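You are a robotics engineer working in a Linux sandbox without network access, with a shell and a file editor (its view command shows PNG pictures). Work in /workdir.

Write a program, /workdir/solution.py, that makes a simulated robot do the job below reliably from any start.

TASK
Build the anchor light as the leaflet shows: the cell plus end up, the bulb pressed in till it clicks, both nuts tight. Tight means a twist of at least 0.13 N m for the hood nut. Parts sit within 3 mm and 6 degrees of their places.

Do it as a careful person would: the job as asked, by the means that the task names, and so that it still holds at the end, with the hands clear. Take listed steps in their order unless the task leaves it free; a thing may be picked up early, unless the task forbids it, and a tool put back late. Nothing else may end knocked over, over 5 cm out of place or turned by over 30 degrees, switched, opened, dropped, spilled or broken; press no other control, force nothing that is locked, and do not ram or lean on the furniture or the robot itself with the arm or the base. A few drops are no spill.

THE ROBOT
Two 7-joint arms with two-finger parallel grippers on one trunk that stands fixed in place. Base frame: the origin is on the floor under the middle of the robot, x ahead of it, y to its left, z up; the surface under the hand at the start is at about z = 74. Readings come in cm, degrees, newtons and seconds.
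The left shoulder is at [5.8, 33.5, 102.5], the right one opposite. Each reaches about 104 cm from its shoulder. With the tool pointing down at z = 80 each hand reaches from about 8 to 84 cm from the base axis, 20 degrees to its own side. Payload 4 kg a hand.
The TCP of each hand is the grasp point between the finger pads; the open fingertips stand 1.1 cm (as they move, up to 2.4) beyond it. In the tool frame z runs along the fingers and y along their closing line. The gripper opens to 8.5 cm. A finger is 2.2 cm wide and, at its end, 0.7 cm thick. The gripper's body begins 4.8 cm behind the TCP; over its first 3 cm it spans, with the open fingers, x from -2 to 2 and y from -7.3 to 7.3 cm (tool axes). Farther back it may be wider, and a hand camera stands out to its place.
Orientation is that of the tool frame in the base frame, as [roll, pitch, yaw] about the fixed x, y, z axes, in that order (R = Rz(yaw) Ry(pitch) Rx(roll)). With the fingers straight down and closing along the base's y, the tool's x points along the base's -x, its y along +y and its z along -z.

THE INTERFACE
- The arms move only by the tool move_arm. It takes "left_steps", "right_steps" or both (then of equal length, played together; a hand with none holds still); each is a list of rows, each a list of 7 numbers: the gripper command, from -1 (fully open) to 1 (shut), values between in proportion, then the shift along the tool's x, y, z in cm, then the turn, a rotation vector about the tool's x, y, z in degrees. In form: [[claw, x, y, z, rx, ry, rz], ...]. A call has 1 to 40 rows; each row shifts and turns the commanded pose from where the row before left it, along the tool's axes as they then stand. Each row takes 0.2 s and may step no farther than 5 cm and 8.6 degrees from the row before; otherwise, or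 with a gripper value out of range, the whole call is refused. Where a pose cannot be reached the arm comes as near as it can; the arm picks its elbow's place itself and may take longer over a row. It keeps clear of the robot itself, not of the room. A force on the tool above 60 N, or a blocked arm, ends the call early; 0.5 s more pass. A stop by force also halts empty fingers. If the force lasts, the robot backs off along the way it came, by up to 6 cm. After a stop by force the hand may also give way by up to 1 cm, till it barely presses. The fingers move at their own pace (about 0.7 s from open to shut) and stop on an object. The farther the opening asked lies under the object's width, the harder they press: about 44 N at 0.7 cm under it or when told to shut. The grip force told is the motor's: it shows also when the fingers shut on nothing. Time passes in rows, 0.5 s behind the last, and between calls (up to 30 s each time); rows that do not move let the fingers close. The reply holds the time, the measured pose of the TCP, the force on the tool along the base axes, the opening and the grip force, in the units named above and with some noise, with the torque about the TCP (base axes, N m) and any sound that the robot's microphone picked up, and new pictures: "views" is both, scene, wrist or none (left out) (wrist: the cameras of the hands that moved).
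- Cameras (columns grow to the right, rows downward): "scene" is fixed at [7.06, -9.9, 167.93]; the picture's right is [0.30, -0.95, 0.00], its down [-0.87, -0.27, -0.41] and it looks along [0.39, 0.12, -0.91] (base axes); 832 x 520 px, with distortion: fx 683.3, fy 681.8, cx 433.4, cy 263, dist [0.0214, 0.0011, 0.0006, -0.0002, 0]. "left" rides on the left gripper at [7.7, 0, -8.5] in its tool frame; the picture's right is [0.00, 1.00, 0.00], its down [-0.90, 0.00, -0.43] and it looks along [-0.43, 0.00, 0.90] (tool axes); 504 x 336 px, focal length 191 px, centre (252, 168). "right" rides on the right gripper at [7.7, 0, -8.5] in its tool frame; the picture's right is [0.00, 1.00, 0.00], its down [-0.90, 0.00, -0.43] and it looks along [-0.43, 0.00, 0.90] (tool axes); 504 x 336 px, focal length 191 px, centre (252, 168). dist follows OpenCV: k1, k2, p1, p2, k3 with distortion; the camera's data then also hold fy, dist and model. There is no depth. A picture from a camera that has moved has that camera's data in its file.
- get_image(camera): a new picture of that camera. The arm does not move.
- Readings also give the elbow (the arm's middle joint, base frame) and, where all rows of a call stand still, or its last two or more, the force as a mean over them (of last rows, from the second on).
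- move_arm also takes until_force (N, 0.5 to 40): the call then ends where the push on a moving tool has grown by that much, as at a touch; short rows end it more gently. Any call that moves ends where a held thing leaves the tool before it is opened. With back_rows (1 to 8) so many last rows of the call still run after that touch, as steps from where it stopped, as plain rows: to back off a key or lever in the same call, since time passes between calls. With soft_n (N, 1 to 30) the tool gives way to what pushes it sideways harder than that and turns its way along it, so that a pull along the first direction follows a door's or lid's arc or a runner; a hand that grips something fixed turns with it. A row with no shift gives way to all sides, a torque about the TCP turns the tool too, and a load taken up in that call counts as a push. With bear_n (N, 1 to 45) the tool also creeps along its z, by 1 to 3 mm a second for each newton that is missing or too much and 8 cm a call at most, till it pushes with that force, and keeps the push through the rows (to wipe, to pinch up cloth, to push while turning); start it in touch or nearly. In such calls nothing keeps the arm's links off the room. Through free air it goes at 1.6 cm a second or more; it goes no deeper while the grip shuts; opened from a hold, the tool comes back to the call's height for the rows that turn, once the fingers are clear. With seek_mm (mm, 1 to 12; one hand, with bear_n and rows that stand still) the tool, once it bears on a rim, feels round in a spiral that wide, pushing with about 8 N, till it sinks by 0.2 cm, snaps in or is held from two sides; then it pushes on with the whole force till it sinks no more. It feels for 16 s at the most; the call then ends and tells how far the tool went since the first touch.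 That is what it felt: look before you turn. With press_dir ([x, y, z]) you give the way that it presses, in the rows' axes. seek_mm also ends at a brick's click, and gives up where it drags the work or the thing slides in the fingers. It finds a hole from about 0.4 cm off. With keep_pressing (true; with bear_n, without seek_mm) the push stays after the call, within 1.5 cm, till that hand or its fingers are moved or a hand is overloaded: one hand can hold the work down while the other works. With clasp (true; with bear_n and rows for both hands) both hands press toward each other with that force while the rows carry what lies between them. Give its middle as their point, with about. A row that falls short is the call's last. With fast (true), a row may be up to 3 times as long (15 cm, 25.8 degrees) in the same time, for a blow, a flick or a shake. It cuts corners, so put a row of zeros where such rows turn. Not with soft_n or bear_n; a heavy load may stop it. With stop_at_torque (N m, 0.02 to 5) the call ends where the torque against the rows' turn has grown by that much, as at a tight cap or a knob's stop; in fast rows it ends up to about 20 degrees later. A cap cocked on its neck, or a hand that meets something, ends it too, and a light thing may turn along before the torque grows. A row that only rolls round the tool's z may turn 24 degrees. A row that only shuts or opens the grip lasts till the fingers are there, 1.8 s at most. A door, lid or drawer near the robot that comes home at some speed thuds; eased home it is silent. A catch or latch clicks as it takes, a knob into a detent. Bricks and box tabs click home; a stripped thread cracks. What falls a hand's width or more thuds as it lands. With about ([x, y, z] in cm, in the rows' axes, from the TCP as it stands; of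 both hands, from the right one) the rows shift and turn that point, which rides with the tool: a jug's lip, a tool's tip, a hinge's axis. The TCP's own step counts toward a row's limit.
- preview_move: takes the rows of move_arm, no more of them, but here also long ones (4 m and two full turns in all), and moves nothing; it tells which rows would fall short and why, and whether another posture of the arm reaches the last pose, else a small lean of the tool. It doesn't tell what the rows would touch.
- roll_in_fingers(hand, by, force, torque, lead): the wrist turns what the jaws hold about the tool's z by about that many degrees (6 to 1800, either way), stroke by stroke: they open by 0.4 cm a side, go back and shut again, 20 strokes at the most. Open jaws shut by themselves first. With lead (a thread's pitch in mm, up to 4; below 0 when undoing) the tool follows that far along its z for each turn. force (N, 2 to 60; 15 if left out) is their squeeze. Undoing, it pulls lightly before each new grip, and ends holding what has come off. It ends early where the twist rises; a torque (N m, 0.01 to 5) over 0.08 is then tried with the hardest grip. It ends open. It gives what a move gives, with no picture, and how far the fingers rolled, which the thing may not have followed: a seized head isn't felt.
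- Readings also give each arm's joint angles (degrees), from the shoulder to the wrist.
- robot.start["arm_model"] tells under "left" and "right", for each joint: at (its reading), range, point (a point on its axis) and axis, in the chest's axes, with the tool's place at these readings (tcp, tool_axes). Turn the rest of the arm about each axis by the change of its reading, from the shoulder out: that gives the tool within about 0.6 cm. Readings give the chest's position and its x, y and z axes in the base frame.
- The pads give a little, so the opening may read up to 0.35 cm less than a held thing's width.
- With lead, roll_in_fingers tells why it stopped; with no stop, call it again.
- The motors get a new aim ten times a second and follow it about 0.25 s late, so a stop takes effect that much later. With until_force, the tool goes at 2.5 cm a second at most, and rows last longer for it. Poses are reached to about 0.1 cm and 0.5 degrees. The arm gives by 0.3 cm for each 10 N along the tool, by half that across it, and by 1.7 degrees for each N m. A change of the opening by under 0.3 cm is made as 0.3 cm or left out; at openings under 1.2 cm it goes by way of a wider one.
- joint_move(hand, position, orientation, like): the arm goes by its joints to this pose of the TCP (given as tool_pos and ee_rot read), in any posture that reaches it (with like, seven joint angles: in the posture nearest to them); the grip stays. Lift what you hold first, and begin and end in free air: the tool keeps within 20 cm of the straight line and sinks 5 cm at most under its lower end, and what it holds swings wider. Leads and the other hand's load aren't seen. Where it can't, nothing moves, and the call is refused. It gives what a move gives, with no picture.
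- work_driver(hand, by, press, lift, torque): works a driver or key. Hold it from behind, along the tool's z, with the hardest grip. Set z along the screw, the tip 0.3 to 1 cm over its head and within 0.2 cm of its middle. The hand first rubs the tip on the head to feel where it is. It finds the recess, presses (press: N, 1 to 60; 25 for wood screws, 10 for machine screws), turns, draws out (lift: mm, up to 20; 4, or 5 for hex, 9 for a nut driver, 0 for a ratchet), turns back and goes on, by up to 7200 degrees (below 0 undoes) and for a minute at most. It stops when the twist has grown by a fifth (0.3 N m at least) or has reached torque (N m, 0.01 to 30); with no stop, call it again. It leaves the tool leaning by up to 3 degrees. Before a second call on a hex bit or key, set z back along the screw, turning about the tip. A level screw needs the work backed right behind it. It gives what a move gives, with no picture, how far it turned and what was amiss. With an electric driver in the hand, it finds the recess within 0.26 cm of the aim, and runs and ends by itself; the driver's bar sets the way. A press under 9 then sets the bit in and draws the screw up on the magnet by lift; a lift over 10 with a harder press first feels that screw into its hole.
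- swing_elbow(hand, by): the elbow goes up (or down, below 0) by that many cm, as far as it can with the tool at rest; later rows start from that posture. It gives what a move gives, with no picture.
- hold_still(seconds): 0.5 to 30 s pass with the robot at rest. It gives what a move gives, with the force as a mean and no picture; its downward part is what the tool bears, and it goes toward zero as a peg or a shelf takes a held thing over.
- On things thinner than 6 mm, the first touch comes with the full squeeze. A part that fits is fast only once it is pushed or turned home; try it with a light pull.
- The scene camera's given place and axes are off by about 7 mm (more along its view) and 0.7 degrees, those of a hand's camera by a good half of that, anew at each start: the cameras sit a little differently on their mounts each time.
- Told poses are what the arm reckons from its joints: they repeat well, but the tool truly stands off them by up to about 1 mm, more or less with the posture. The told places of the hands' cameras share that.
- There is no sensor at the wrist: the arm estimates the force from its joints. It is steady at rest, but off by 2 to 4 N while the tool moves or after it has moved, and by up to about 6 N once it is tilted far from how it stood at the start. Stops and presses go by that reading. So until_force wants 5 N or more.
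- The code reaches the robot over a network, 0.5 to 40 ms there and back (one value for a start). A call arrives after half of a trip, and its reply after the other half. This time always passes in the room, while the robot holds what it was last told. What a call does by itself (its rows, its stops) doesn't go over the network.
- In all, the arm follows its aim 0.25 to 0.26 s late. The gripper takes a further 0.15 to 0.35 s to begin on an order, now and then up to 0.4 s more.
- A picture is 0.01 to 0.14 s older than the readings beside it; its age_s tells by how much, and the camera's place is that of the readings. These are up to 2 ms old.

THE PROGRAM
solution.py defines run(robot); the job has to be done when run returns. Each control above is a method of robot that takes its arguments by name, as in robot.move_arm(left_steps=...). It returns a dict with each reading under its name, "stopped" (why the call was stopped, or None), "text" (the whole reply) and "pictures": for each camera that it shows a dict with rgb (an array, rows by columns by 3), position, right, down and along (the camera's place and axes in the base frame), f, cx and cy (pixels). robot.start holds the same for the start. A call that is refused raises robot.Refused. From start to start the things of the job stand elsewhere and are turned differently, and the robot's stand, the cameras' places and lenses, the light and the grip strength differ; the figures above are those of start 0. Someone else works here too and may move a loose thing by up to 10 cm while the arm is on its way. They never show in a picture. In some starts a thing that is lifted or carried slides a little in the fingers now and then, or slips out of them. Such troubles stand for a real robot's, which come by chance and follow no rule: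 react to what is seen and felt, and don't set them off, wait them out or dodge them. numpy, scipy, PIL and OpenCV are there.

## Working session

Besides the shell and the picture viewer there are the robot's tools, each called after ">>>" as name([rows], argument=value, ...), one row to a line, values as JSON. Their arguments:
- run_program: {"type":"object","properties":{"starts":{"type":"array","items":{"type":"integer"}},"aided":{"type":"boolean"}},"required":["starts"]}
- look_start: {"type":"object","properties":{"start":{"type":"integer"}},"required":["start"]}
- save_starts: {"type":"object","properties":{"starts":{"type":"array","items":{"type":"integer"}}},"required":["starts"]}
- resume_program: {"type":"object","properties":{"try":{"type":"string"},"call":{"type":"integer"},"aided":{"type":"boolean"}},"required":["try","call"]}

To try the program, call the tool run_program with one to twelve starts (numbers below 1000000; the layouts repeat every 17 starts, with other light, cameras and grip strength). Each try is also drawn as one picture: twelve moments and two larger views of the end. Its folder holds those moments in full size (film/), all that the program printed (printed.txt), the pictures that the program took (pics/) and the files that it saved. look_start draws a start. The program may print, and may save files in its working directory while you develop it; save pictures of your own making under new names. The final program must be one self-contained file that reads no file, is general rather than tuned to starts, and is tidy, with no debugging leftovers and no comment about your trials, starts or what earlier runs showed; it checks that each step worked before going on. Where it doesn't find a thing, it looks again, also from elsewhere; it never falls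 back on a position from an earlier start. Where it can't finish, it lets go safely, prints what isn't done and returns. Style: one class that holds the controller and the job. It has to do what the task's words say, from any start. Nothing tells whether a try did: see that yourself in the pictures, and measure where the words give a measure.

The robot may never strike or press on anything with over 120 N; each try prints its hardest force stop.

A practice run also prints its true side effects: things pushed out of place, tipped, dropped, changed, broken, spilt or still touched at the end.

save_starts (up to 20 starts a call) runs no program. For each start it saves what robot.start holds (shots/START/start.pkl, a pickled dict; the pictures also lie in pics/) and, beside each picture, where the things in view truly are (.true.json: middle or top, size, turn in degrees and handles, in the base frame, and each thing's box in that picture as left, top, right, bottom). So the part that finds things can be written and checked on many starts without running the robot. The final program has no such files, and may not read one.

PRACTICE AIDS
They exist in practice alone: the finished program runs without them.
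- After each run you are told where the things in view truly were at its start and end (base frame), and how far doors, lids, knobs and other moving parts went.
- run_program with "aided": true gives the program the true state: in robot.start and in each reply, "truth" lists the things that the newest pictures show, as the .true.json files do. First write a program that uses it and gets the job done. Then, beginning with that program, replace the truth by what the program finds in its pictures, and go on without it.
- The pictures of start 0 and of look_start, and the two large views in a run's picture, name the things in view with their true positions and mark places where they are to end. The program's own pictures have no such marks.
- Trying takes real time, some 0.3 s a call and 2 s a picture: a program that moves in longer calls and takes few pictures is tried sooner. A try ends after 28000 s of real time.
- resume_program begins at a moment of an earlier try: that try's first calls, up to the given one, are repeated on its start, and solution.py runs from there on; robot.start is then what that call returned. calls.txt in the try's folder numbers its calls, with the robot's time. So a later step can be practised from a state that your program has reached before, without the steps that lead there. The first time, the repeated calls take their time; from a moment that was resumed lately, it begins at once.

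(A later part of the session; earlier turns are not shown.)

View /tmp/m0.png

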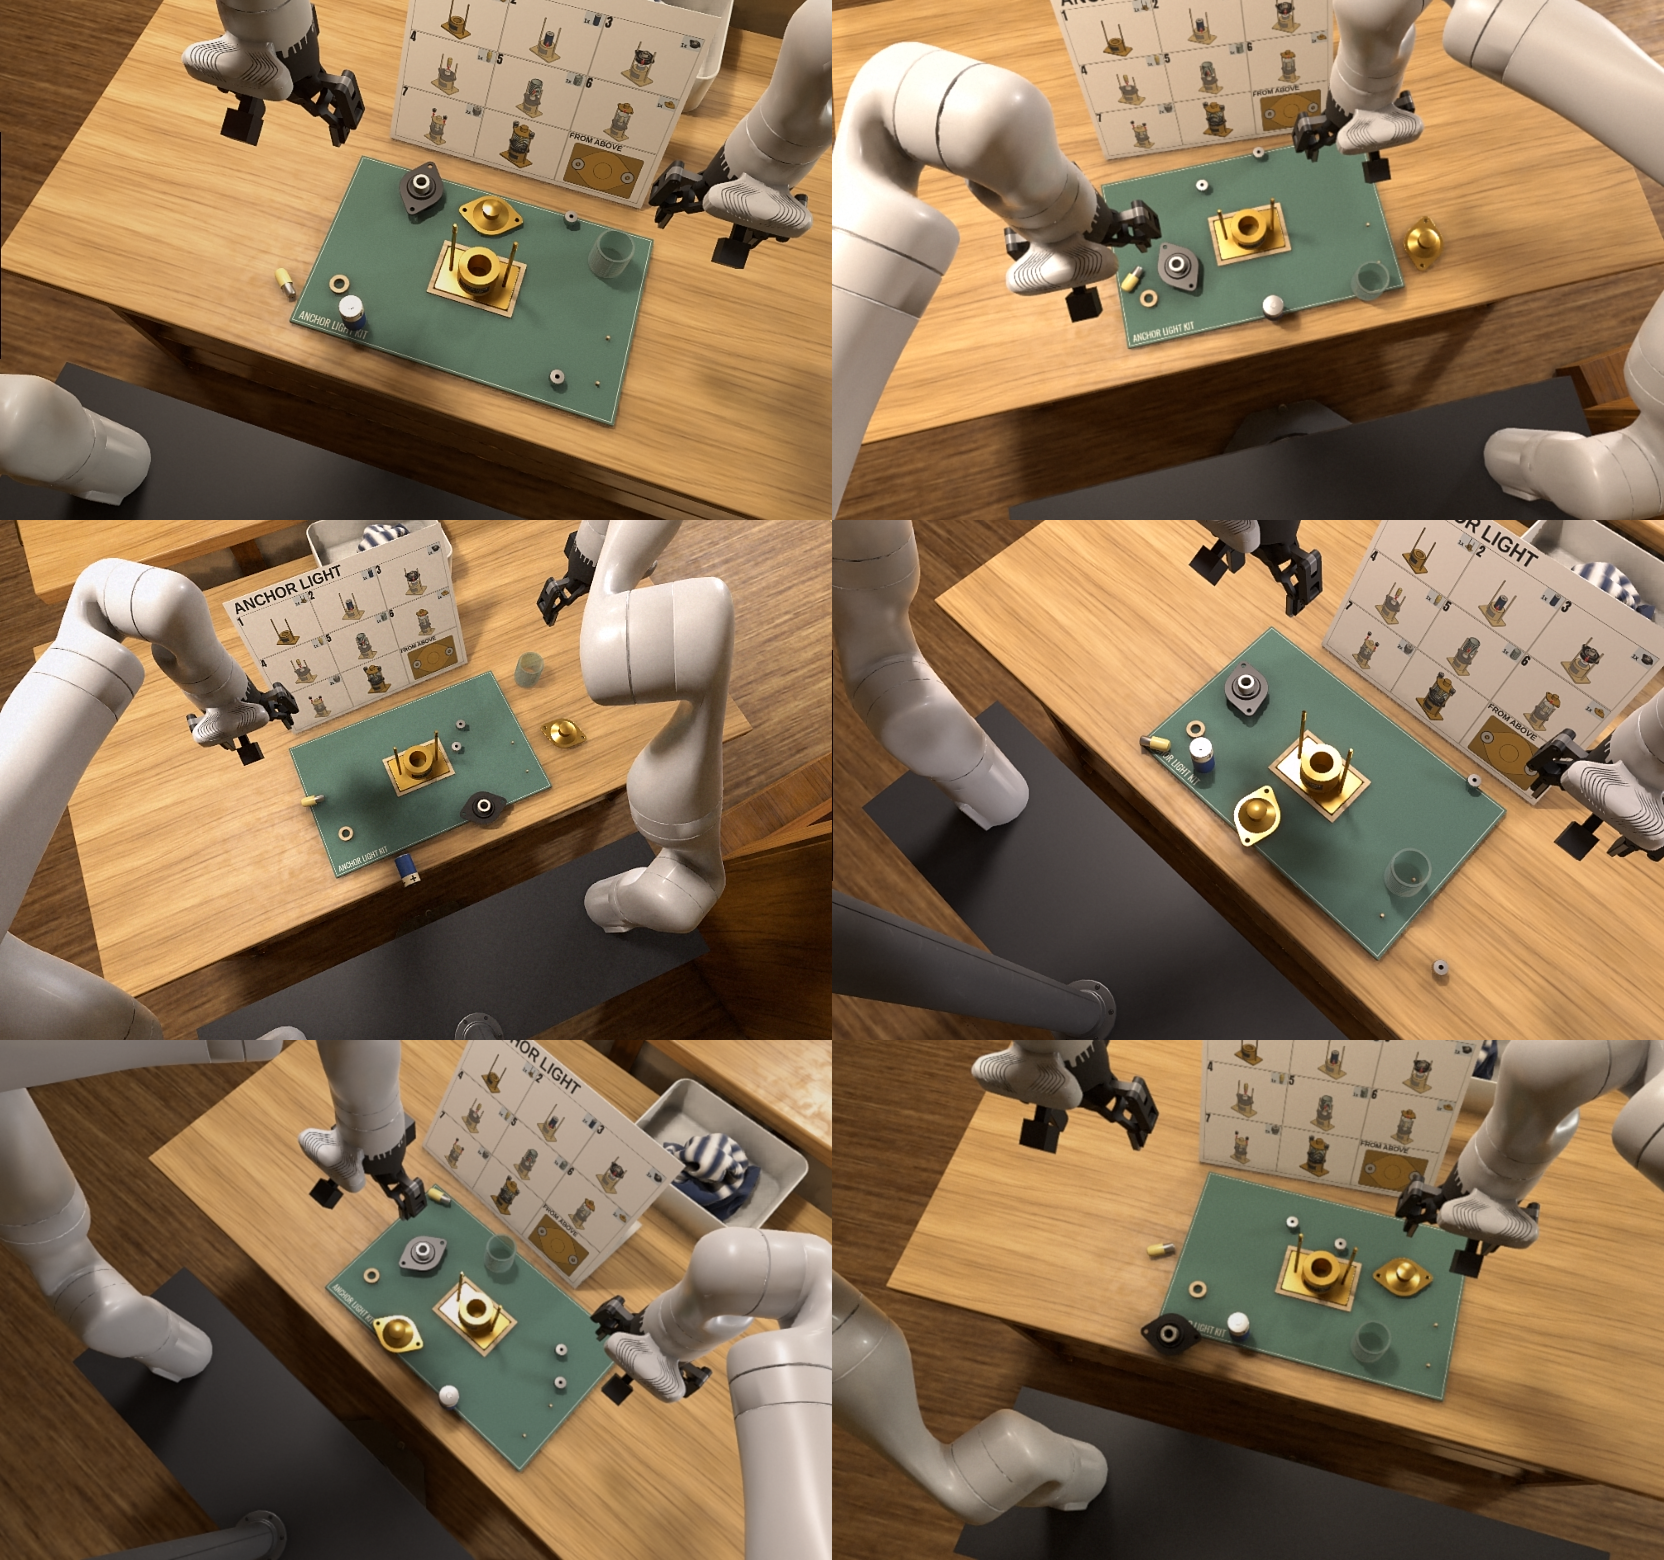

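View /tmp/m1.png

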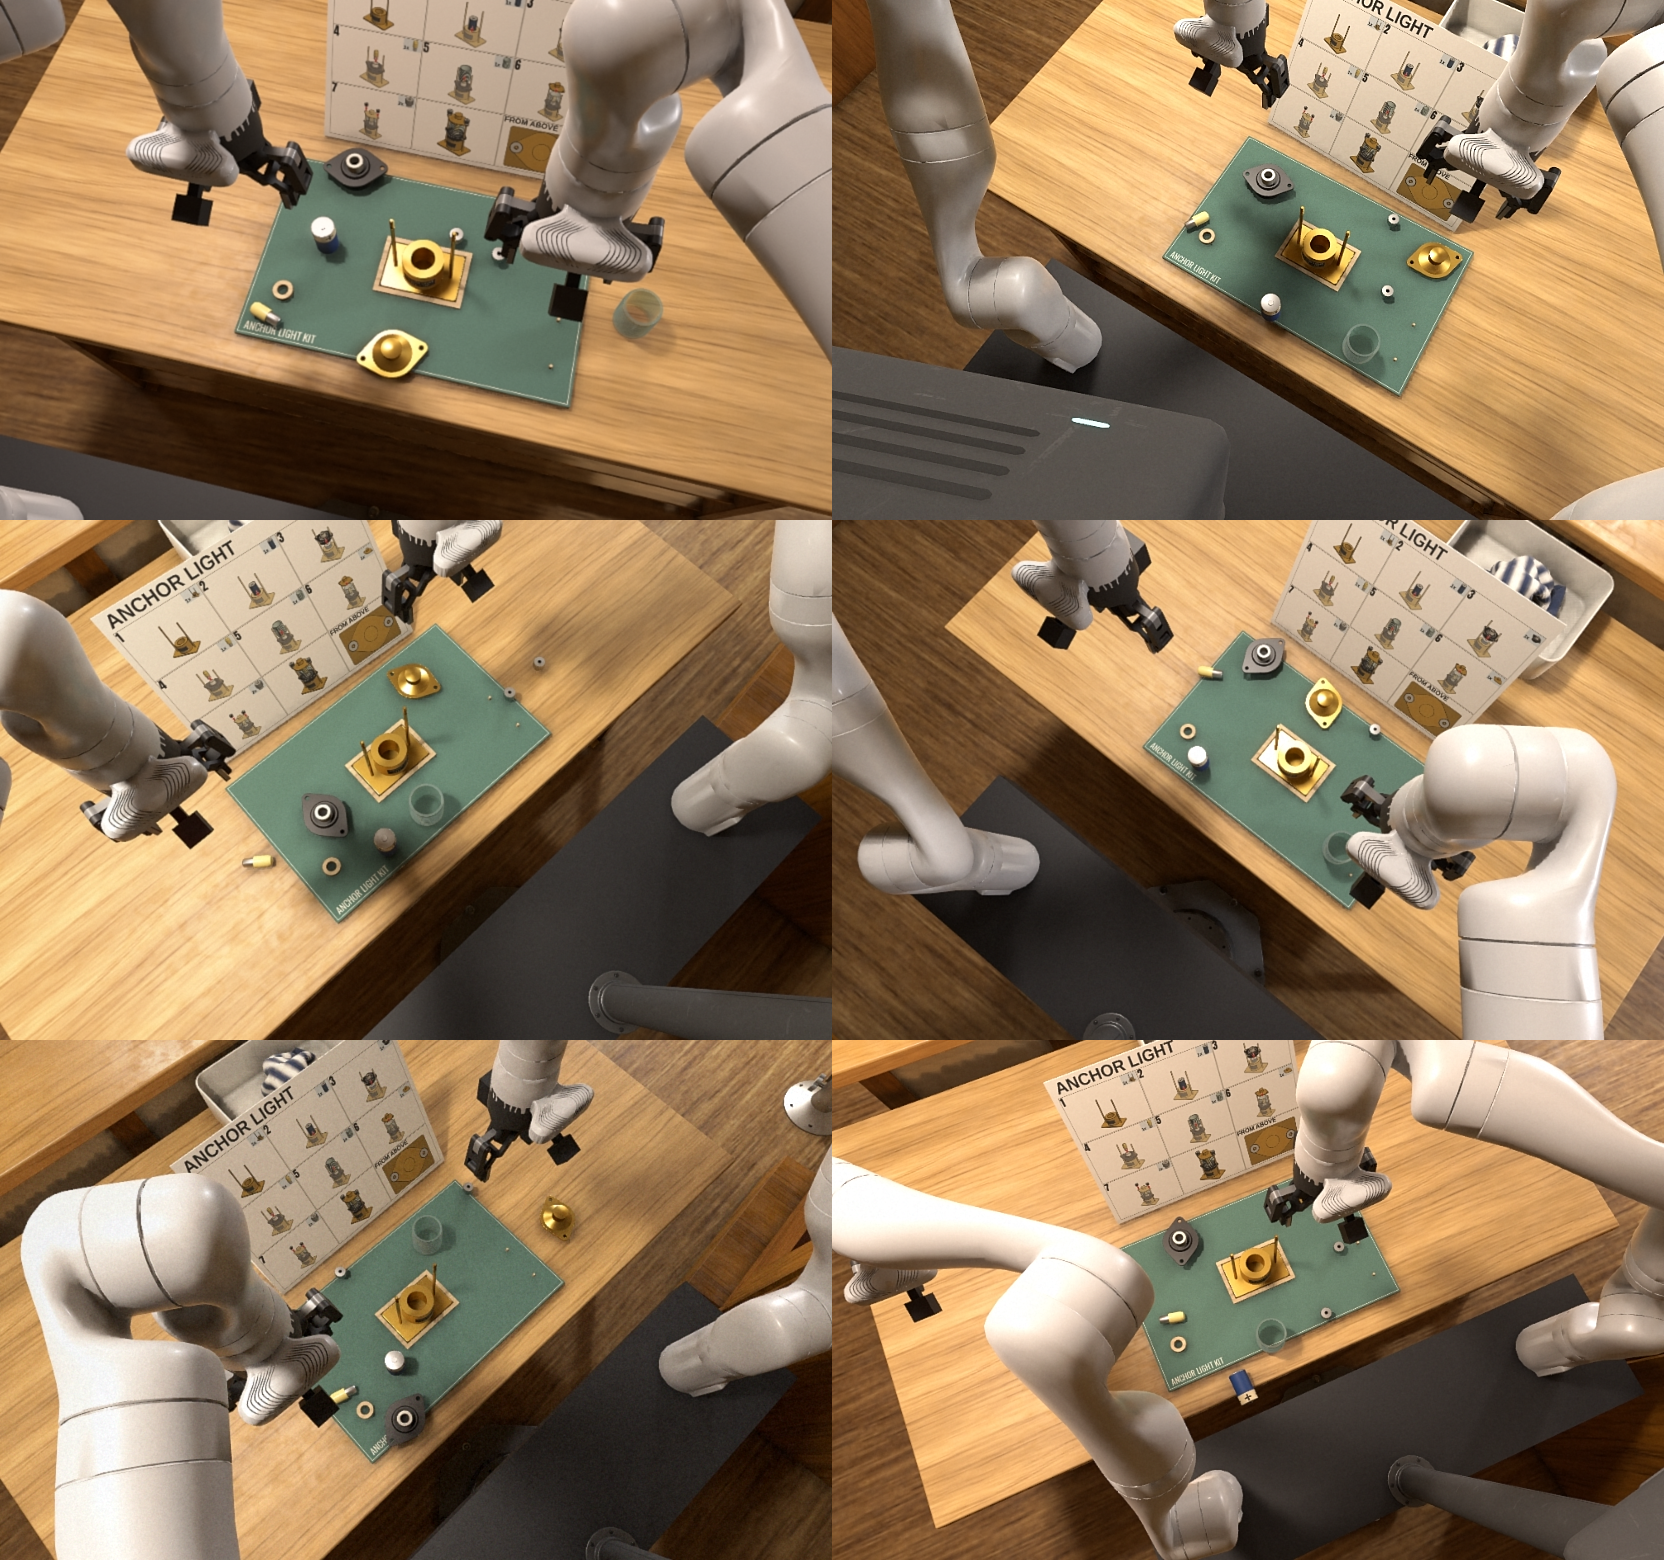

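View /tmp/m2.png

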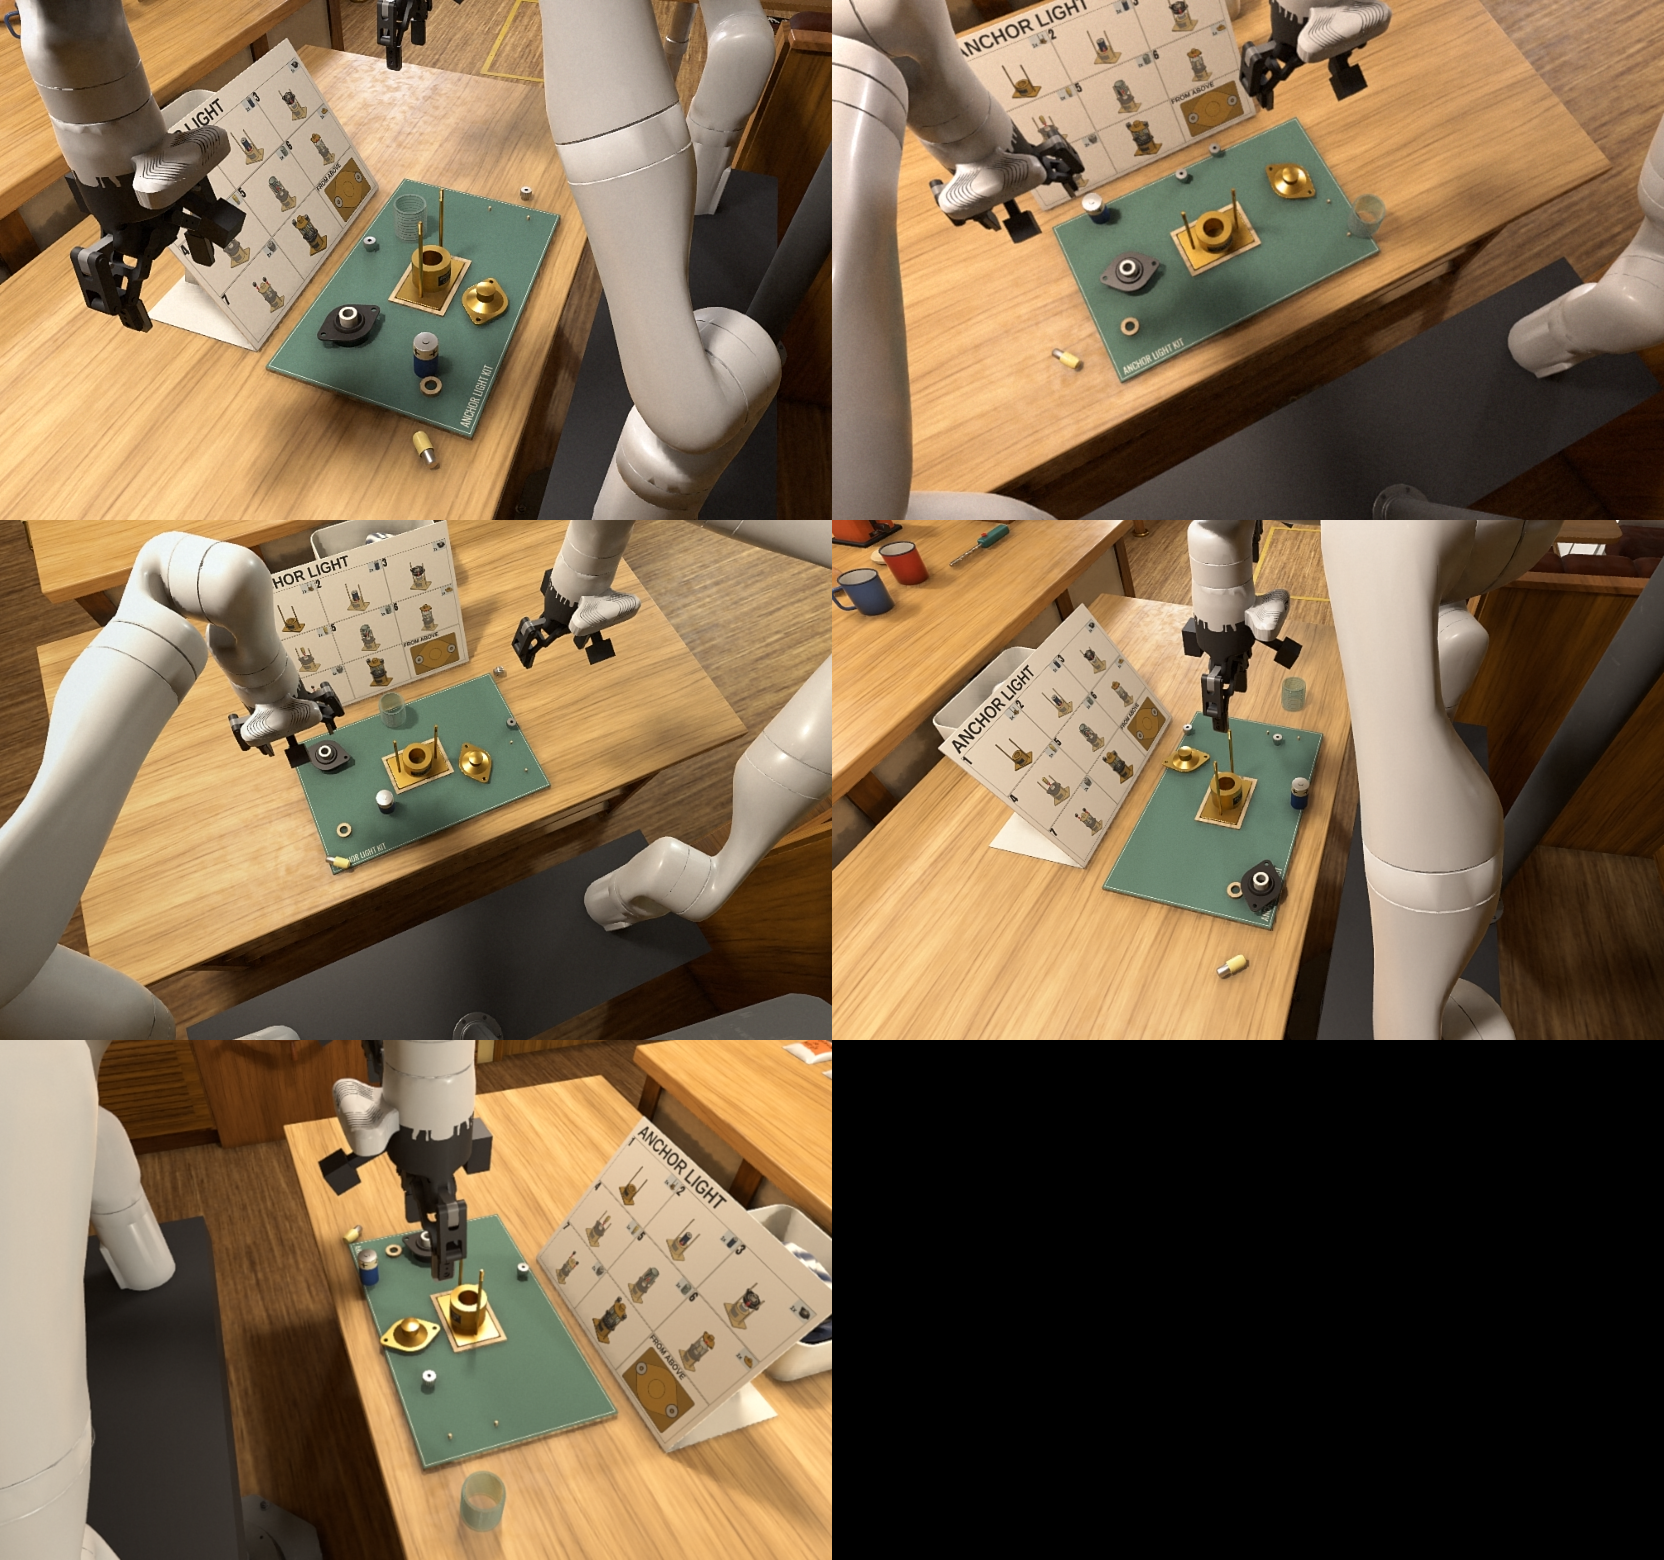

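```bash
cd /workdir; cat > /tmp/a.py <<'E'
import json,pickle,numpy as np
from scipy.spatial.transform import Rotation as Ro
np.set_printoptions(precision=3,suppress=True,linewidth=200)
for s in range(17):
    d=pickle.load(open(f'shots/{s}/start.pkl','rb'))
    print(s,d['left_tool_pos'],d['left_ee_rot'],d['right_tool_pos'],d['right_ee_rot'],d['chest position'],d['left_joint angles'],d['right_joint angles'])
    for c in ['left','right']:
        p=d['pictures'][c]
        R=Ro.from_euler('xyz',d[c+'_ee_rot'],degrees=True).as_matrix()
        print('    ',c,R.T@(p['position']-d[c+'_tool_pos']),R.T@p['along'],R.T@p['right'],{a:(b if a!='rgb' else b.shape) for a,b in p.items() if a not in('position','right','down','along','age_s')})
    p=d['pictures']['scene'];print('    ',p['position'],p['f'],p['dist'],p['model'],p['rgb'].shape)
E
python3 /tmp/a.py
```

```text
0 [43.07, 16.24, 109.34] [180.0, 0.0, -180.0] [49.85, -29.02, 100.25] [-180.0, -0.1, -180.0] [0.01, -0.0, 102.45] [-16.5, 22.4, -60.8, 81.5, 19.5, 87.3, 136.7] [-29.8, 29.8, -54.7, 88.5, 24.8, 74.7, 152.0]
     left [ 7.71 -0.06 -8.48] [-0.43   0.     0.903] [0.002 1.    0.001] {'f': 191.1, 'cx': 252.0, 'cy': 168.0, 'rgb': (336, 504, 3)}
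     right [ 7.625 -0.02  -8.367] [-0.431  0.     0.902] [0.001 1.    0.001] {'f': 191.1, 'cx': 252.0, 'cy': 168.0, 'rgb': (336, 504, 3)}
     [  7.06  -9.9  167.93] 683.3 [ 0.021  0.001  0.001 -0.     0.   ] radial (520, 832, 3)
1 [42.47, 17.65, 110.26] [-180.0, 0.0, -179.9] [52.39, -14.31, 101.93] [179.9, 0.0, -179.9] [-0.01, -0.0, 102.48] [-6.1, 14.7, -38.1, 82.4, 9.0, 86.0, 148.2] [-0.9, 32.7, -40.1, 74.4, 20.6, 80.0, 142.0]
     left [ 7.73  -0.057 -8.5  ] [-0.431 -0.002  0.902] [-0.     1.     0.002] {'f': 191.1, 'cx': 252.0, 'cy': 168.0, 'rgb': (336, 504, 3)}
     right [ 7.59  -0.022 -8.36 ] [-0.431 -0.     0.902] [-0.  1. -0.] {'f': 191.1, 'cx': 252.0, 'cy': 168.0, 'rgb': (336, 504, 3)}
     [ 20.18   2.89 174.6 ] 592.6 [ 0.021  0.001  0.001 -0.     0.   ] radial (520, 832, 3)
2 [52.6, 13.49, 101.95] [180.0, 0.0, -180.0] [52.96, -42.38, 102.17] [180.0, 0.1, -180.0] [0.01, 0.01, 102.48] [0.9, 33.2, -38.9, 73.2, 20.4, 80.5, 141.6] [22.5, 31.6, 57.5, 81.2, -26.6, 81.5, -145.1]
     left [ 7.68  0.11 -8.52] [-0.43  -0.001  0.903] [-0.001  1.     0.001] {'f': 191.1, 'cx': 252.0, 'cy': 168.0, 'rgb': (336, 504, 3)}
     right [ 7.755  0.    -8.344] [-0.43   0.     0.903] [ 0.  1. -0.] {'f': 191.1, 'cx': 252.0, 'cy': 168.0, 'rgb': (336, 504, 3)}
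     [ 13.28  -0.15 173.54] 492.1 [ 0.021  0.001  0.001 -0.     0.   ] radial (520, 832, 3)
3 [43.9, 13.52, 105.74] [-179.9, 0.0, -179.9] [45.86, -29.15, 103.63] [-180.0, 0.0, -180.0] [-0.02, -0.0, 102.48] [5.9, 18.8, -29.7, 84.3, 9.3, 79.3, 143.9] [-43.6, 37.8, -85.7, 91.1, 37.7, 86.5, 136.3]
     left [ 7.64  -0.002 -8.5  ] [-0.43   0.001  0.903] [ 0.001  1.    -0.001] {'f': 191.1, 'cx': 252.0, 'cy': 168.0, 'rgb': (336, 504, 3)}
     right [ 7.69  0.07 -8.38] [-0.43   0.001  0.903] [ 0.     1.    -0.001] {'f': 191.1, 'cx': 252.0, 'cy': 168.0, 'rgb': (336, 504, 3)}
     [  6.17 -22.79 169.69] 682.7 [ 0.021  0.001  0.001 -0.     0.   ] radial (520, 832, 3)
4 [42.85, 16.64, 105.81] [179.9, 0.1, 179.8] [49.43, -22.65, 102.14] [179.9, 0.0, 179.9] [0.01, 0.01, 102.48] [-1.8, 16.3, -34.3, 88.2, 9.4, 78.4, 146.9] [-22.7, 31.0, -58.7, 85.0, 26.6, 78.9, 142.5]
     left [ 7.585 -0.012 -8.523] [-0.429  0.001  0.903] [ 0.001  1.    -0.001] {'f': 191.1, 'cx': 252.0, 'cy': 168.0, 'rgb': (336, 504, 3)}
     right [ 7.73   0.091 -8.32 ] [-0.43   0.     0.903] [0.001 1.    0.   ] {'f': 191.1, 'cx': 252.0, 'cy': 168.0, 'rgb': (336, 504, 3)}
     [ 20.18 -15.98 175.93] 578.4 [ 0.021  0.001  0.001 -0.     0.   ] radial (520, 832, 3)
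5 [43.07, 33.19, 111.1] [180.0, 0.1, -179.9] [45.1, -8.99, 102.81] [-180.0, 0.0, -180.0] [0.01, 0.02, 102.47] [-53.7, 35.9, -97.3, 84.6, 36.1, 98.5, 140.8] [12.8, 24.2, -28.3, 82.2, 11.5, 76.5, 138.3]
     left [ 7.605  0.043 -8.483] [-0.431 -0.001  0.903] [0.001 1.    0.002] {'f': 191.1, 'cx': 252.0, 'cy': 168.0, 'rgb': (336, 504, 3)}
     right [ 7.72  0.08 -8.34] [-0.43  -0.     0.903] [0.001 1.    0.001] {'f': 191.1, 'cx': 252.0, 'cy': 168.0, 'rgb': (336, 504, 3)}
     [  9.22   5.08 167.89] 586.1 [ 0.021  0.001  0.001 -0.     0.   ] radial (520, 832, 3)
6 [44.3, 12.23, 105.22] [180.0, 0.0, -180.0] [40.98, -20.78, 110.64] [-180.0, 0.0, -179.9] [0.02, 0.0, 102.49] [6.4, 20.8, -31.9, 83.1, 11.0, 79.2, 141.3] [-33.0, 20.4, -73.5, 85.4, 19.6, 88.6, 140.1]
     left [ 7.52 -0.02 -8.02] [-0.43  -0.001  0.903] [0.    1.    0.001] {'f': 191.1, 'cx': 252.0, 'cy': 168.0, 'rgb': (336, 504, 3)}
     right [ 7.68  -0.067 -8.37 ] [-0.432 -0.001  0.902] [-0.     1.     0.001] {'f': 191.1, 'cx': 252.0, 'cy': 168.0, 'rgb': (336, 504, 3)}
     [ 12.22 -14.32 171.03] 708.4 [ 0.021  0.001  0.001 -0.     0.   ] radial (520, 832, 3)
7 [48.59, 24.27, 101.82] [-180.0, 0.1, 180.0] [44.67, -10.9, 109.79] [180.0, 0.0, -180.0] [-0.0, -0.0, 102.47] [-31.1, 37.1, -74.3, 87.5, 35.8, 82.6, 135.2] [9.3, 21.1, -31.1, 74.1, 10.7, 87.8, 140.9]
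     left [ 7.685  0.07  -8.503] [-0.429 -0.001  0.903] [0.    1.    0.001] {'f': 191.1, 'cx': 252.0, 'cy': 168.0, 'rgb': (336, 504, 3)}
     right [ 7.76  0.01 -8.37] [-0.429 -0.001  0.903] [0.    1.    0.001] {'f': 191.1, 'cx': 252.0, 'cy': 168.0, 'rgb': (336, 504, 3)}
     [  4.43  -7.48 170.9 ] 574.6 [ 0.021  0.001  0.001 -0.     0.   ] radial (520, 832, 3)
8 [47.97, 25.54, 106.39] [179.9, 0.0, -179.9] [52.29, -14.69, 100.98] [180.0, 0.0, -179.9] [0.0, -0.0, 102.48] [140.5, -37.1, 94.2, 85.6, 37.0, 91.0, 135.4] [-1.0, 32.5, -39.0, 76.2, 20.2, 78.1, 142.5]
     left [ 7.75  -0.002 -8.5  ] [-0.431  0.     0.902] [0.001 1.    0.   ] {'f': 191.1, 'cx': 252.0, 'cy': 168.0, 'rgb': (336, 504, 3)}
     right [ 7.67  -0.117 -8.35 ] [-0.431  0.001  0.902] [ 0.001  1.    -0.001] {'f': 191.1, 'cx': 252.0, 'cy': 168.0, 'rgb': (336, 504, 3)}
     [ 15.88  18.06 169.17] 580.3 [ 0.021  0.001  0.001 -0.     0.   ] radial (520, 832, 3)
9 [45.58, 29.56, 108.58] [-179.9, 0.0, 180.0] [44.25, -12.6, 110.19] [179.9, 0.0, 180.0] [0.02, -0.0, 102.47] [132.4, -43.8, 77.2, 87.4, 43.4, 100.6, 130.1] [9.1, 18.7, -27.4, 75.9, 8.5, 87.4, 144.3]
     left [ 7.67  -0.085 -8.51 ] [-0.43  -0.     0.903] [0.001 1.    0.001] {'f': 191.1, 'cx': 252.0, 'cy': 168.0, 'rgb': (336, 504, 3)}
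     right [ 7.64   0.005 -8.35 ] [-0.431 -0.001  0.903] [0.    1.    0.001] {'f': 191.1, 'cx': 252.0, 'cy': 168.0, 'rgb': (336, 504, 3)}
     [ 30.1   -4.29 173.45] 547.9 [ 0.021  0.001  0.001 -0.     0.   ] radial (520, 832, 3)
10 [42.94, 16.44, 110.9] [-180.0, -0.1, 179.9] [48.52, -24.48, 102.54] [180.0, 0.0, 180.0] [-0.0, 0.02, 102.49] [0.6, 15.1, -31.7, 79.7, 7.8, 87.5, 148.3] [-23.5, 26.9, -53.2, 86.9, 21.8, 77.2, 148.3]
     left [ 7.585  0.057 -8.377] [-0.429  0.001  0.903] [ 0.001  1.    -0.001] {'f': 191.1, 'cx': 252.0, 'cy': 168.0, 'rgb': (336, 504, 3)}
     right [ 7.77  0.04 -8.34] [-0.429  0.     0.903] [-0.001  1.    -0.001] {'f': 191.1, 'cx': 252.0, 'cy': 168.0, 'rgb': (336, 504, 3)}
     [ 24.82  13.2  167.94] 531.6 [ 0.021  0.001  0.001 -0.     0.   ] radial (520, 832, 3)
11 [49.67, 51.33, 106.27] [179.8, 0.1, 180.0] [37.58, 2.04, 108.16] [180.0, 0.0, -180.0] [-0.0, 0.02, 102.46] [9.0, 27.9, 53.3, 76.3, -22.0, 86.3, -137.7] [50.7, 22.0, 4.5, 72.4, -1.7, 85.7, 133.6]
     left [ 7.545 -0.031 -8.433] [-0.431 -0.001  0.902] [-0.     1.     0.001] {'f': 191.1, 'cx': 252.0, 'cy': 168.0, 'rgb': (336, 504, 3)}
     right [ 7.66  0.07 -8.34] [-0.431  0.     0.902] [ 0.  1. -0.] {'f': 191.1, 'cx': 252.0, 'cy': 168.0, 'rgb': (336, 504, 3)}
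     [ 11.58  20.33 181.62] 571.8 [ 0.021  0.001  0.001 -0.     0.   ] radial (520, 832, 3)
12 [53.13, 41.25, 103.13] [179.9, 0.1, 180.0] [52.71, -13.16, 103.22] [180.0, 0.0, -180.0] [0.01, -0.0, 102.46] [27.9, 34.7, 67.5, 80.1, -31.8, 85.6, -142.0] [3.4, 32.2, -35.2, 71.0, 18.1, 82.1, 143.3]
     left [ 7.655 -0.085 -8.474] [-0.43  -0.001  0.903] [-0.001  1.     0.001] {'f': 191.1, 'cx': 252.0, 'cy': 168.0, 'rgb': (336, 504, 3)}
     right [ 7.62  0.02 -8.36] [-0.431 -0.001  0.903] [0.    1.    0.001] {'f': 191.1, 'cx': 252.0, 'cy': 168.0, 'rgb': (336, 504, 3)}
     [ 14.25  72.52 145.54] 645.3 [ 0.021  0.001  0.001 -0.     0.   ] radial (520, 832, 3)
13 [47.99, 25.47, 106.52] [-180.0, 0.0, 179.9] [45.19, -8.43, 111.1] [-180.0, 0.0, 180.0] [0.0, 0.0, 102.48] [-6.9, 17.9, -23.7, 83.1, 7.2, 80.5, 163.2] [18.9, 22.1, -21.1, 68.5, 7.8, 90.8, 141.6]
     left [ 7.69   0.037 -8.47 ] [-0.43  -0.     0.903] [0. 1. 0.] {'f': 191.1, 'cx': 252.0, 'cy': 168.0, 'rgb': (336, 504, 3)}
     right [ 7.73 -0.04 -8.39] [-0.43  -0.001  0.903] [0.001 1.    0.001] {'f': 191.1, 'cx': 252.0, 'cy': 168.0, 'rgb': (336, 504, 3)}
     [  9.07  15.31 170.38] 594.1 [ 0.021  0.001  0.001 -0.     0.   ] radial (520, 832, 3)
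14 [45.25, 8.48, 105.69] [-179.9, 0.1, -179.9] [43.47, -32.61, 106.8] [180.0, 0.0, -180.0] [0.01, -0.0, 102.48] [18.4, 22.7, -20.6, 77.6, 7.9, 81.0, 141.2] [-53.1, 35.5, -92.0, 90.8, 35.5, 90.6, 140.9]
     left [ 7.675 -0.071 -8.513] [-0.43  -0.     0.903] [-0.001  1.     0.   ] {'f': 191.1, 'cx': 252.0, 'cy': 168.0, 'rgb': (336, 504, 3)}
     right [ 7.6   0.   -8.33] [-0.429 -0.     0.903] [-0.  1.  0.] {'f': 191.1, 'cx': 252.0, 'cy': 168.0, 'rgb': (336, 504, 3)}
     [  7.81   2.66 171.43] 493.3 [ 0.021  0.001  0.001 -0.     0.   ] radial (520, 832, 3)
15 [37.44, -3.94, 104.94] [-180.0, 0.0, -180.0] [45.91, -42.65, 106.2] [180.0, 0.0, 180.0] [0.0, -0.0, 102.49] [51.8, 24.4, 3.8, 74.5, -1.6, 81.1, 131.9] [26.7, 18.6, 56.1, 88.6, -15.5, 81.1, -149.6]
     left [ 7.77 -0.   -8.51] [-0.429 -0.001  0.903] [-0.     1.     0.001] {'f': 191.1, 'cx': 252.0, 'cy': 168.0, 'rgb': (336, 504, 3)}
     right [ 7.68 -0.06 -8.39] [-0.429 -0.002  0.903] [-0.     1.     0.002] {'f': 191.1, 'cx': 252.0, 'cy': 168.0, 'rgb': (336, 504, 3)}
     [ 18.41  47.77 151.19] 499.8 [ 0.021  0.001  0.001 -0.     0.   ] radial (520, 832, 3)
16 [50.26, 31.48, 103.29] [180.0, 0.0, -180.0] [44.16, -12.81, 110.77] [180.0, 0.1, -179.9] [0.01, -0.0, 102.49] [-34.9, 30.5, -60.2, 84.0, 26.5, 80.7, 153.9] [6.0, 19.0, -32.1, 75.1, 10.0, 88.5, 143.2]
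     left [ 7.62  0.03 -8.5 ] [-0.431 -0.001  0.902] [0.    1.    0.001] {'f': 191.1, 'cx': 252.0, 'cy': 168.0, 'rgb': (336, 504, 3)}
     right [ 7.735  0.064 -8.334] [-0.43  -0.     0.903] [-0.  1.  0.] {'f': 191.1, 'cx': 252.0, 'cy': 168.0, 'rgb': (336, 504, 3)}
     [ 29.66 -57.53 151.8 ] 613.4 [ 0.021  0.001  0.001 -0.     0.   ] radial (520, 832, 3)
```

```bash
mkdir -p /workdir/dev; cd /workdir; cat > dev/base.py <<'E'
import numpy as np, pickle, cv2, time
from scipy.spatial.transform import Rotation as Ro
np.set_printoptions(precision=2,suppress=True,linewidth=200)
DOWN=np.diag([-1.,1.,-1.])
def Rz(a): return Ro.from_euler('z',a,degrees=True).as_matrix()
def Ry(a): return Ro.from_euler('y',a,degrees=True).as_matrix()
def Rx(a): return Ro.from_euler('x',a,degrees=True).as_matrix()
class B:
    def __init__(s,robot):
        s.robot=robot; s.r=robot.start; s.claw={'left':-1,'right':-1}; s.n=0; s.truth=robot.start.get('truth')
    def pose(s,h):
        return np.array(s.r[h+'_tool_pos']),Ro.from_euler('xyz',s.r[h+'_ee_rot'],degrees=True).as_matrix()
    def take(s,r):
        s.r={**s.r,**r}; return r
    def rows(s,h,p,R,step=4.,turn=8.):
        p0,R0=s.pose(h); rv=Ro.from_matrix(R0.T@R).as_rotvec(degrees=True)
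        n=max(1,int(np.ceil(max(np.linalg.norm(p-p0)/step,np.linalg.norm(rv)/turn))))
        out=[];Rc=R0
        for i in range(n):
            out.append([s.claw[h],*map(float,Rc.T@(p-p0)/n),*map(float,rv/n)])
            Rc=Rc@Ro.from_rotvec(rv/n,degrees=True).as_matrix()
        return out
    def go(s,h,p,R=None,step=4.,turn=8.,**k):
        p=np.array(p,float)
        if R is None: R=s.pose(h)[1]
        rows=s.rows(h,p,R,step,turn)
        r=s.take(s.robot.move_arm(**{h+'_steps':rows[:40]},**k))
        p1,R1=s.pose(h)
        print('go',h,p,'err',p1-p,Ro.from_matrix(R1@R.T).as_rotvec(degrees=True),'F',r[h+'_force'],'gap',r[h+'_finger_gap'],r['stopped'],'t',r['time'],r[h+'_joint angles'])
        return r
    def grip(s,h,c):
        s.claw[h]=c
        r=s.take(s.robot.move_arm(**{h+'_steps':[[c,0,0,0,0,0,0]]}))
        print('grip',h,c,r[h+'_finger_gap'],r[h+'_gripper_force'],r[h+'_force'],r[h+'_tool_pos'],r['time'])
        return r
    def pic(s,c,tag=''):
        r=s.robot.get_image(camera=c)
        p=r['pictures'][c]
        if r.get('truth'): s.truth=r['truth']
        d=dict(p); d['cam']=c; d['truth']=r.get('truth'); d['read']={k:v for k,v in s.r.items() if k not in('pictures','scene','left','right','arm_model','truth')}
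        d['reply']={k:v for k,v in r.items() if k not in('pictures','scene','left','right','arm_model','truth')}
        pickle.dump(d,open(f'p{s.n:03d}_{c}_{tag}.pkl','wb')); s.n+=1
        return p
E
cat > dev/e1.py <<'E'
def run(robot):
    b=B(robot)
    print(robot.start.keys()); print(b.truth)
    b.go('right',[45,-45,105],DOWN)
    for y in (4,-14):
        b.go('left',[62,y,102],Ry(-35)@DOWN); r=b.pic('left','leaf')
    for y in (-18,-5,8):
        b.go('left',[66,y,96],Ry(-35)@DOWN); r=b.pic('left','leaf')
    for y in (8,-5,-18):
        b.go('left',[64,y,89],Ry(-35)@DOWN) if y!=-5 else b.go('left',[65,y,91],Ry(-35)@DOWN)
        r=b.pic('left','leaf')
        break
    print(b.r['text'])
    r=robot.get_image(camera='left'); print(r.keys()); print(r['text'])
    b.go('left',[60,8,102],DOWN)
    b.go('left',[48,-5,94],DOWN); b.pic('left','base')
    b.go('left',[46.5,-5,94],Rz(-60)@DOWN); b.pic('left','base')
    b.go('left',[50,8,94],DOWN)
    b.go('left',[57.6,7.5,82],DOWN); b.pic('left','deck')
    b.go('left',[50,8,90],DOWN)
    b.go('left',[34.6,10,84],DOWN); b.pic('left','cell')
    b.go('left',[36.9,21.8,84],DOWN)
    b.go('left',[36.9,21.8,78.5],DOWN); b.pic('left','bulb')
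    b.go('left',[40,30,100],DOWN)
    b.go('right',[35.2,-19.8,95],DOWN)
    b.go('right',[35.2,-19.8,79.5],DOWN); b.pic('right','nut')
    b.go('right',[40,-22,86],DOWN)
    b.go('right',[55.2,-22.7,84],DOWN); b.pic('right','lens')
    b.go('right',[50,-22.7,100],DOWN)
E
cat dev/base.py dev/e1.py > solution.py
```

```text
(no output)
```

>>> run_program(starts=[0], aided=true)

```text
start 0: the program ran to its end; ended at 37 s after 36 calls; force stops 0; side effects: none; picture: runs/002_start0/film.png
truly, at the start (base frame, cm): blue cell middle [34.6, 10.0, 77.9], turned 121.0 degrees; lamp deck middle [57.6, 7.5, 76.9], turned -1.0 degrees; ribbed lens middle [55.2, -22.7, 78.0], turned 166.0 degrees; lamp hood middle [57.1, -4.0, 76.7], turned 96.0 degrees; yellow bulb middle [36.9, 21.8, 74.9], turned 138.0 degrees; hood nut middle [35.2, -19.8, 75.9], turned -117.0 degrees; hood nut middle [60.2, -15.8, 75.9], turned 149.0 degrees; anchor light base middle [46.5, -5.0, 82.4], turned -90.0 degrees; anchor light kit board middle [46.5, -5.0, 74.8], turned -90.0 degrees; anchor light leaflet middle [76.0, -5.0, 87.3], turned -90.0 degrees
truly, at the end (base frame, cm): blue cell middle [34.6, 10.0, 77.9], turned 121.0 degrees; lamp deck middle [52.6, 12.3, 76.9], turned -1.0 degrees; ribbed lens middle [55.2, -22.7, 78.0], turned 166.0 degrees; lamp hood middle [57.1, -4.0, 76.7], turned 96.0 degrees; yellow bulb middle [36.9, 21.8, 74.9], turned 138.0 degrees; hood nut middle [35.2, -19.8, 75.9], turned -117.0 degrees; hood nut middle [60.2, -15.8, 75.9], turned 149.0 degrees; anchor light base middle [46.5, -5.0, 82.4], turned -90.0 degrees; anchor light kit board middle [46.5, -5.0, 74.8], turned -90.0 degrees; anchor light leaflet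 middle [76.0, -5.0, 87.3], turned -90.0 degrees
 allow a turn about the tool's z of: [80.0, -360.0]
chest position: [0.01, -0.0, 102.45]
chest axes: [[1.0, 0.0, 0.0], [0.0, 1.0, 0.0], [0.0, 0.0, 1.0]]
dict_keys(['stopped', 'text', 'taken', 'truth', 'pictures'])
taken
go left [ 60.   8. 102.] err [-0.07 -0.09 -0.14] [0.5 0.2 0.1] F [0.0, -0.1, 0.3] gap 8.51 None t 14.5 [8.7, 48.6, -46.9, 48.2, 33.5, 93.8, 138.2]
go left [48. -5. 94.] err [-0.11  0.01 -0.02] [ 0. -0. -0.] F [-1.1, 2.0, -0.2] gap 8.51 None t 16.0 [20.7, 47.2, -46.0, 68.0, 32.7, 77.4, 116.2]
go left [46.5 -5.  94. ] err [ 0.15  0.   -0.03] [-0.19  0.12 -0.2 ] F [-1.4, -1.2, -1.2] gap 8.51 None t 18.1 [16.5, 50.7, -58.9, 70.1, 42.0, 80.7, 169.1]
go left [50.  8. 94.] err [-0.08  0.05  0.08] [ 0.  -0.3  0.4] F [-1.1, -1.2, 0.4] gap 8.51 None t 20.4 [2.3, 40.3, -48.9, 82.6, 31.3, 71.0, 125.1]
go left [57.6  7.5 82. ] err [-0.01 -0.1  -0.03] [ 0.1 -0.  -0.3] F [0.3, 1.8, 0.3] gap 8.51 None t 21.8 [5.9, 56.1, -42.4, 74.3, 38.6, 64.1, 128.1]
go left [50.  8. 90.] err [0.   0.08 0.06] [ 0.1 -0.  -0.2] F [-0.1, 0.9, -2.6] gap 8.51 None t 23.1 [2.9, 43.1, -47.1, 85.7, 33.3, 65.9, 124.0]
go left [34.6 10.  84. ] err [-0.08 -0.12  0.09] [-0.3 -0.4  0.3] F [2.3, 0.9, -1.5] gap 8.51 None t 24.6 [6.2, 33.9, -46.0, 117.6, 36.3, 42.9, 104.7]
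go left [36.9 21.8 84. ] err [ 0.06 -0.03 -0.07] [ 0.1  0.5 -0.2] F [-1.4, -2.4, -1.9] gap 8.51 None t 26.2 [-16.0, 31.9, -48.8, 123.4, 37.0, 41.0, 122.3]
go left [36.9 21.8 78.5] err [-0.08  0.04 -0.02] [-0.2 -0.1 -0. ] F [-1.1, -0.4, -1.0] gap 8.51 None t 27.2 [-8.5, 37.4, -38.8, 127.2, 47.6, 30.8, 112.7]
go left [ 40.  30. 100.] err [ 0.08 -0.15  0.05] [0.1 0.  0. ] F [0.3, 0.6, -2.0] gap 8.51 None t 28.9 [-47.5, 18.7, -67.3, 105.6, 18.6, 68.1, 154.1]
go right [ 35.2 -19.8  95. ] err [ 0.03 -0.02 -0.07] [-0.1  0.1  0. ] F [-1.0, 0.2, 0.8] gap 8.51 None t 31.2 [-28.9, 21.2, -68.0, 115.0, 23.1, 58.9, 129.9]
go right [ 35.2 -19.8  79.5] err [ 0.09  0.01 -0.01] [ 0.   0.2 -0.1] F [0.3, -0.8, 2.6] gap 8.51 None t 32.5 [-7.6, 37.0, -43.8, 127.7, 48.4, 33.8, 106.9]
go right [ 40. -22.  86.] err [-0.07 -0.04  0.01] [ 0.1 -0.4  0. ] F [-0.6, 1.0, -0.2] gap 8.51 None t 33.6 [-20.8, 33.4, -54.4, 118.0, 37.7, 47.2, 123.9]
go right [ 55.2 -22.7  84. ] err [ 0.06  0.06 -0.06] [0.2 0.2 0.1] F [-1.0, -0.3, 0.4] gap 8.51 None t 34.9 [-15.9, 49.4, -48.9, 90.1, 41.0, 60.0, 135.7]
go right [ 50.  -22.7 100. ] err [-0.08  0.1   0.13] [-0.4 -0.2  0.1] F [-1.2, 0.2, -0.8] gap 8.51 None t 36.6 [-22.1, 32.8, -58.6, 86.7, 28.8, 76.5, 140.9]
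```

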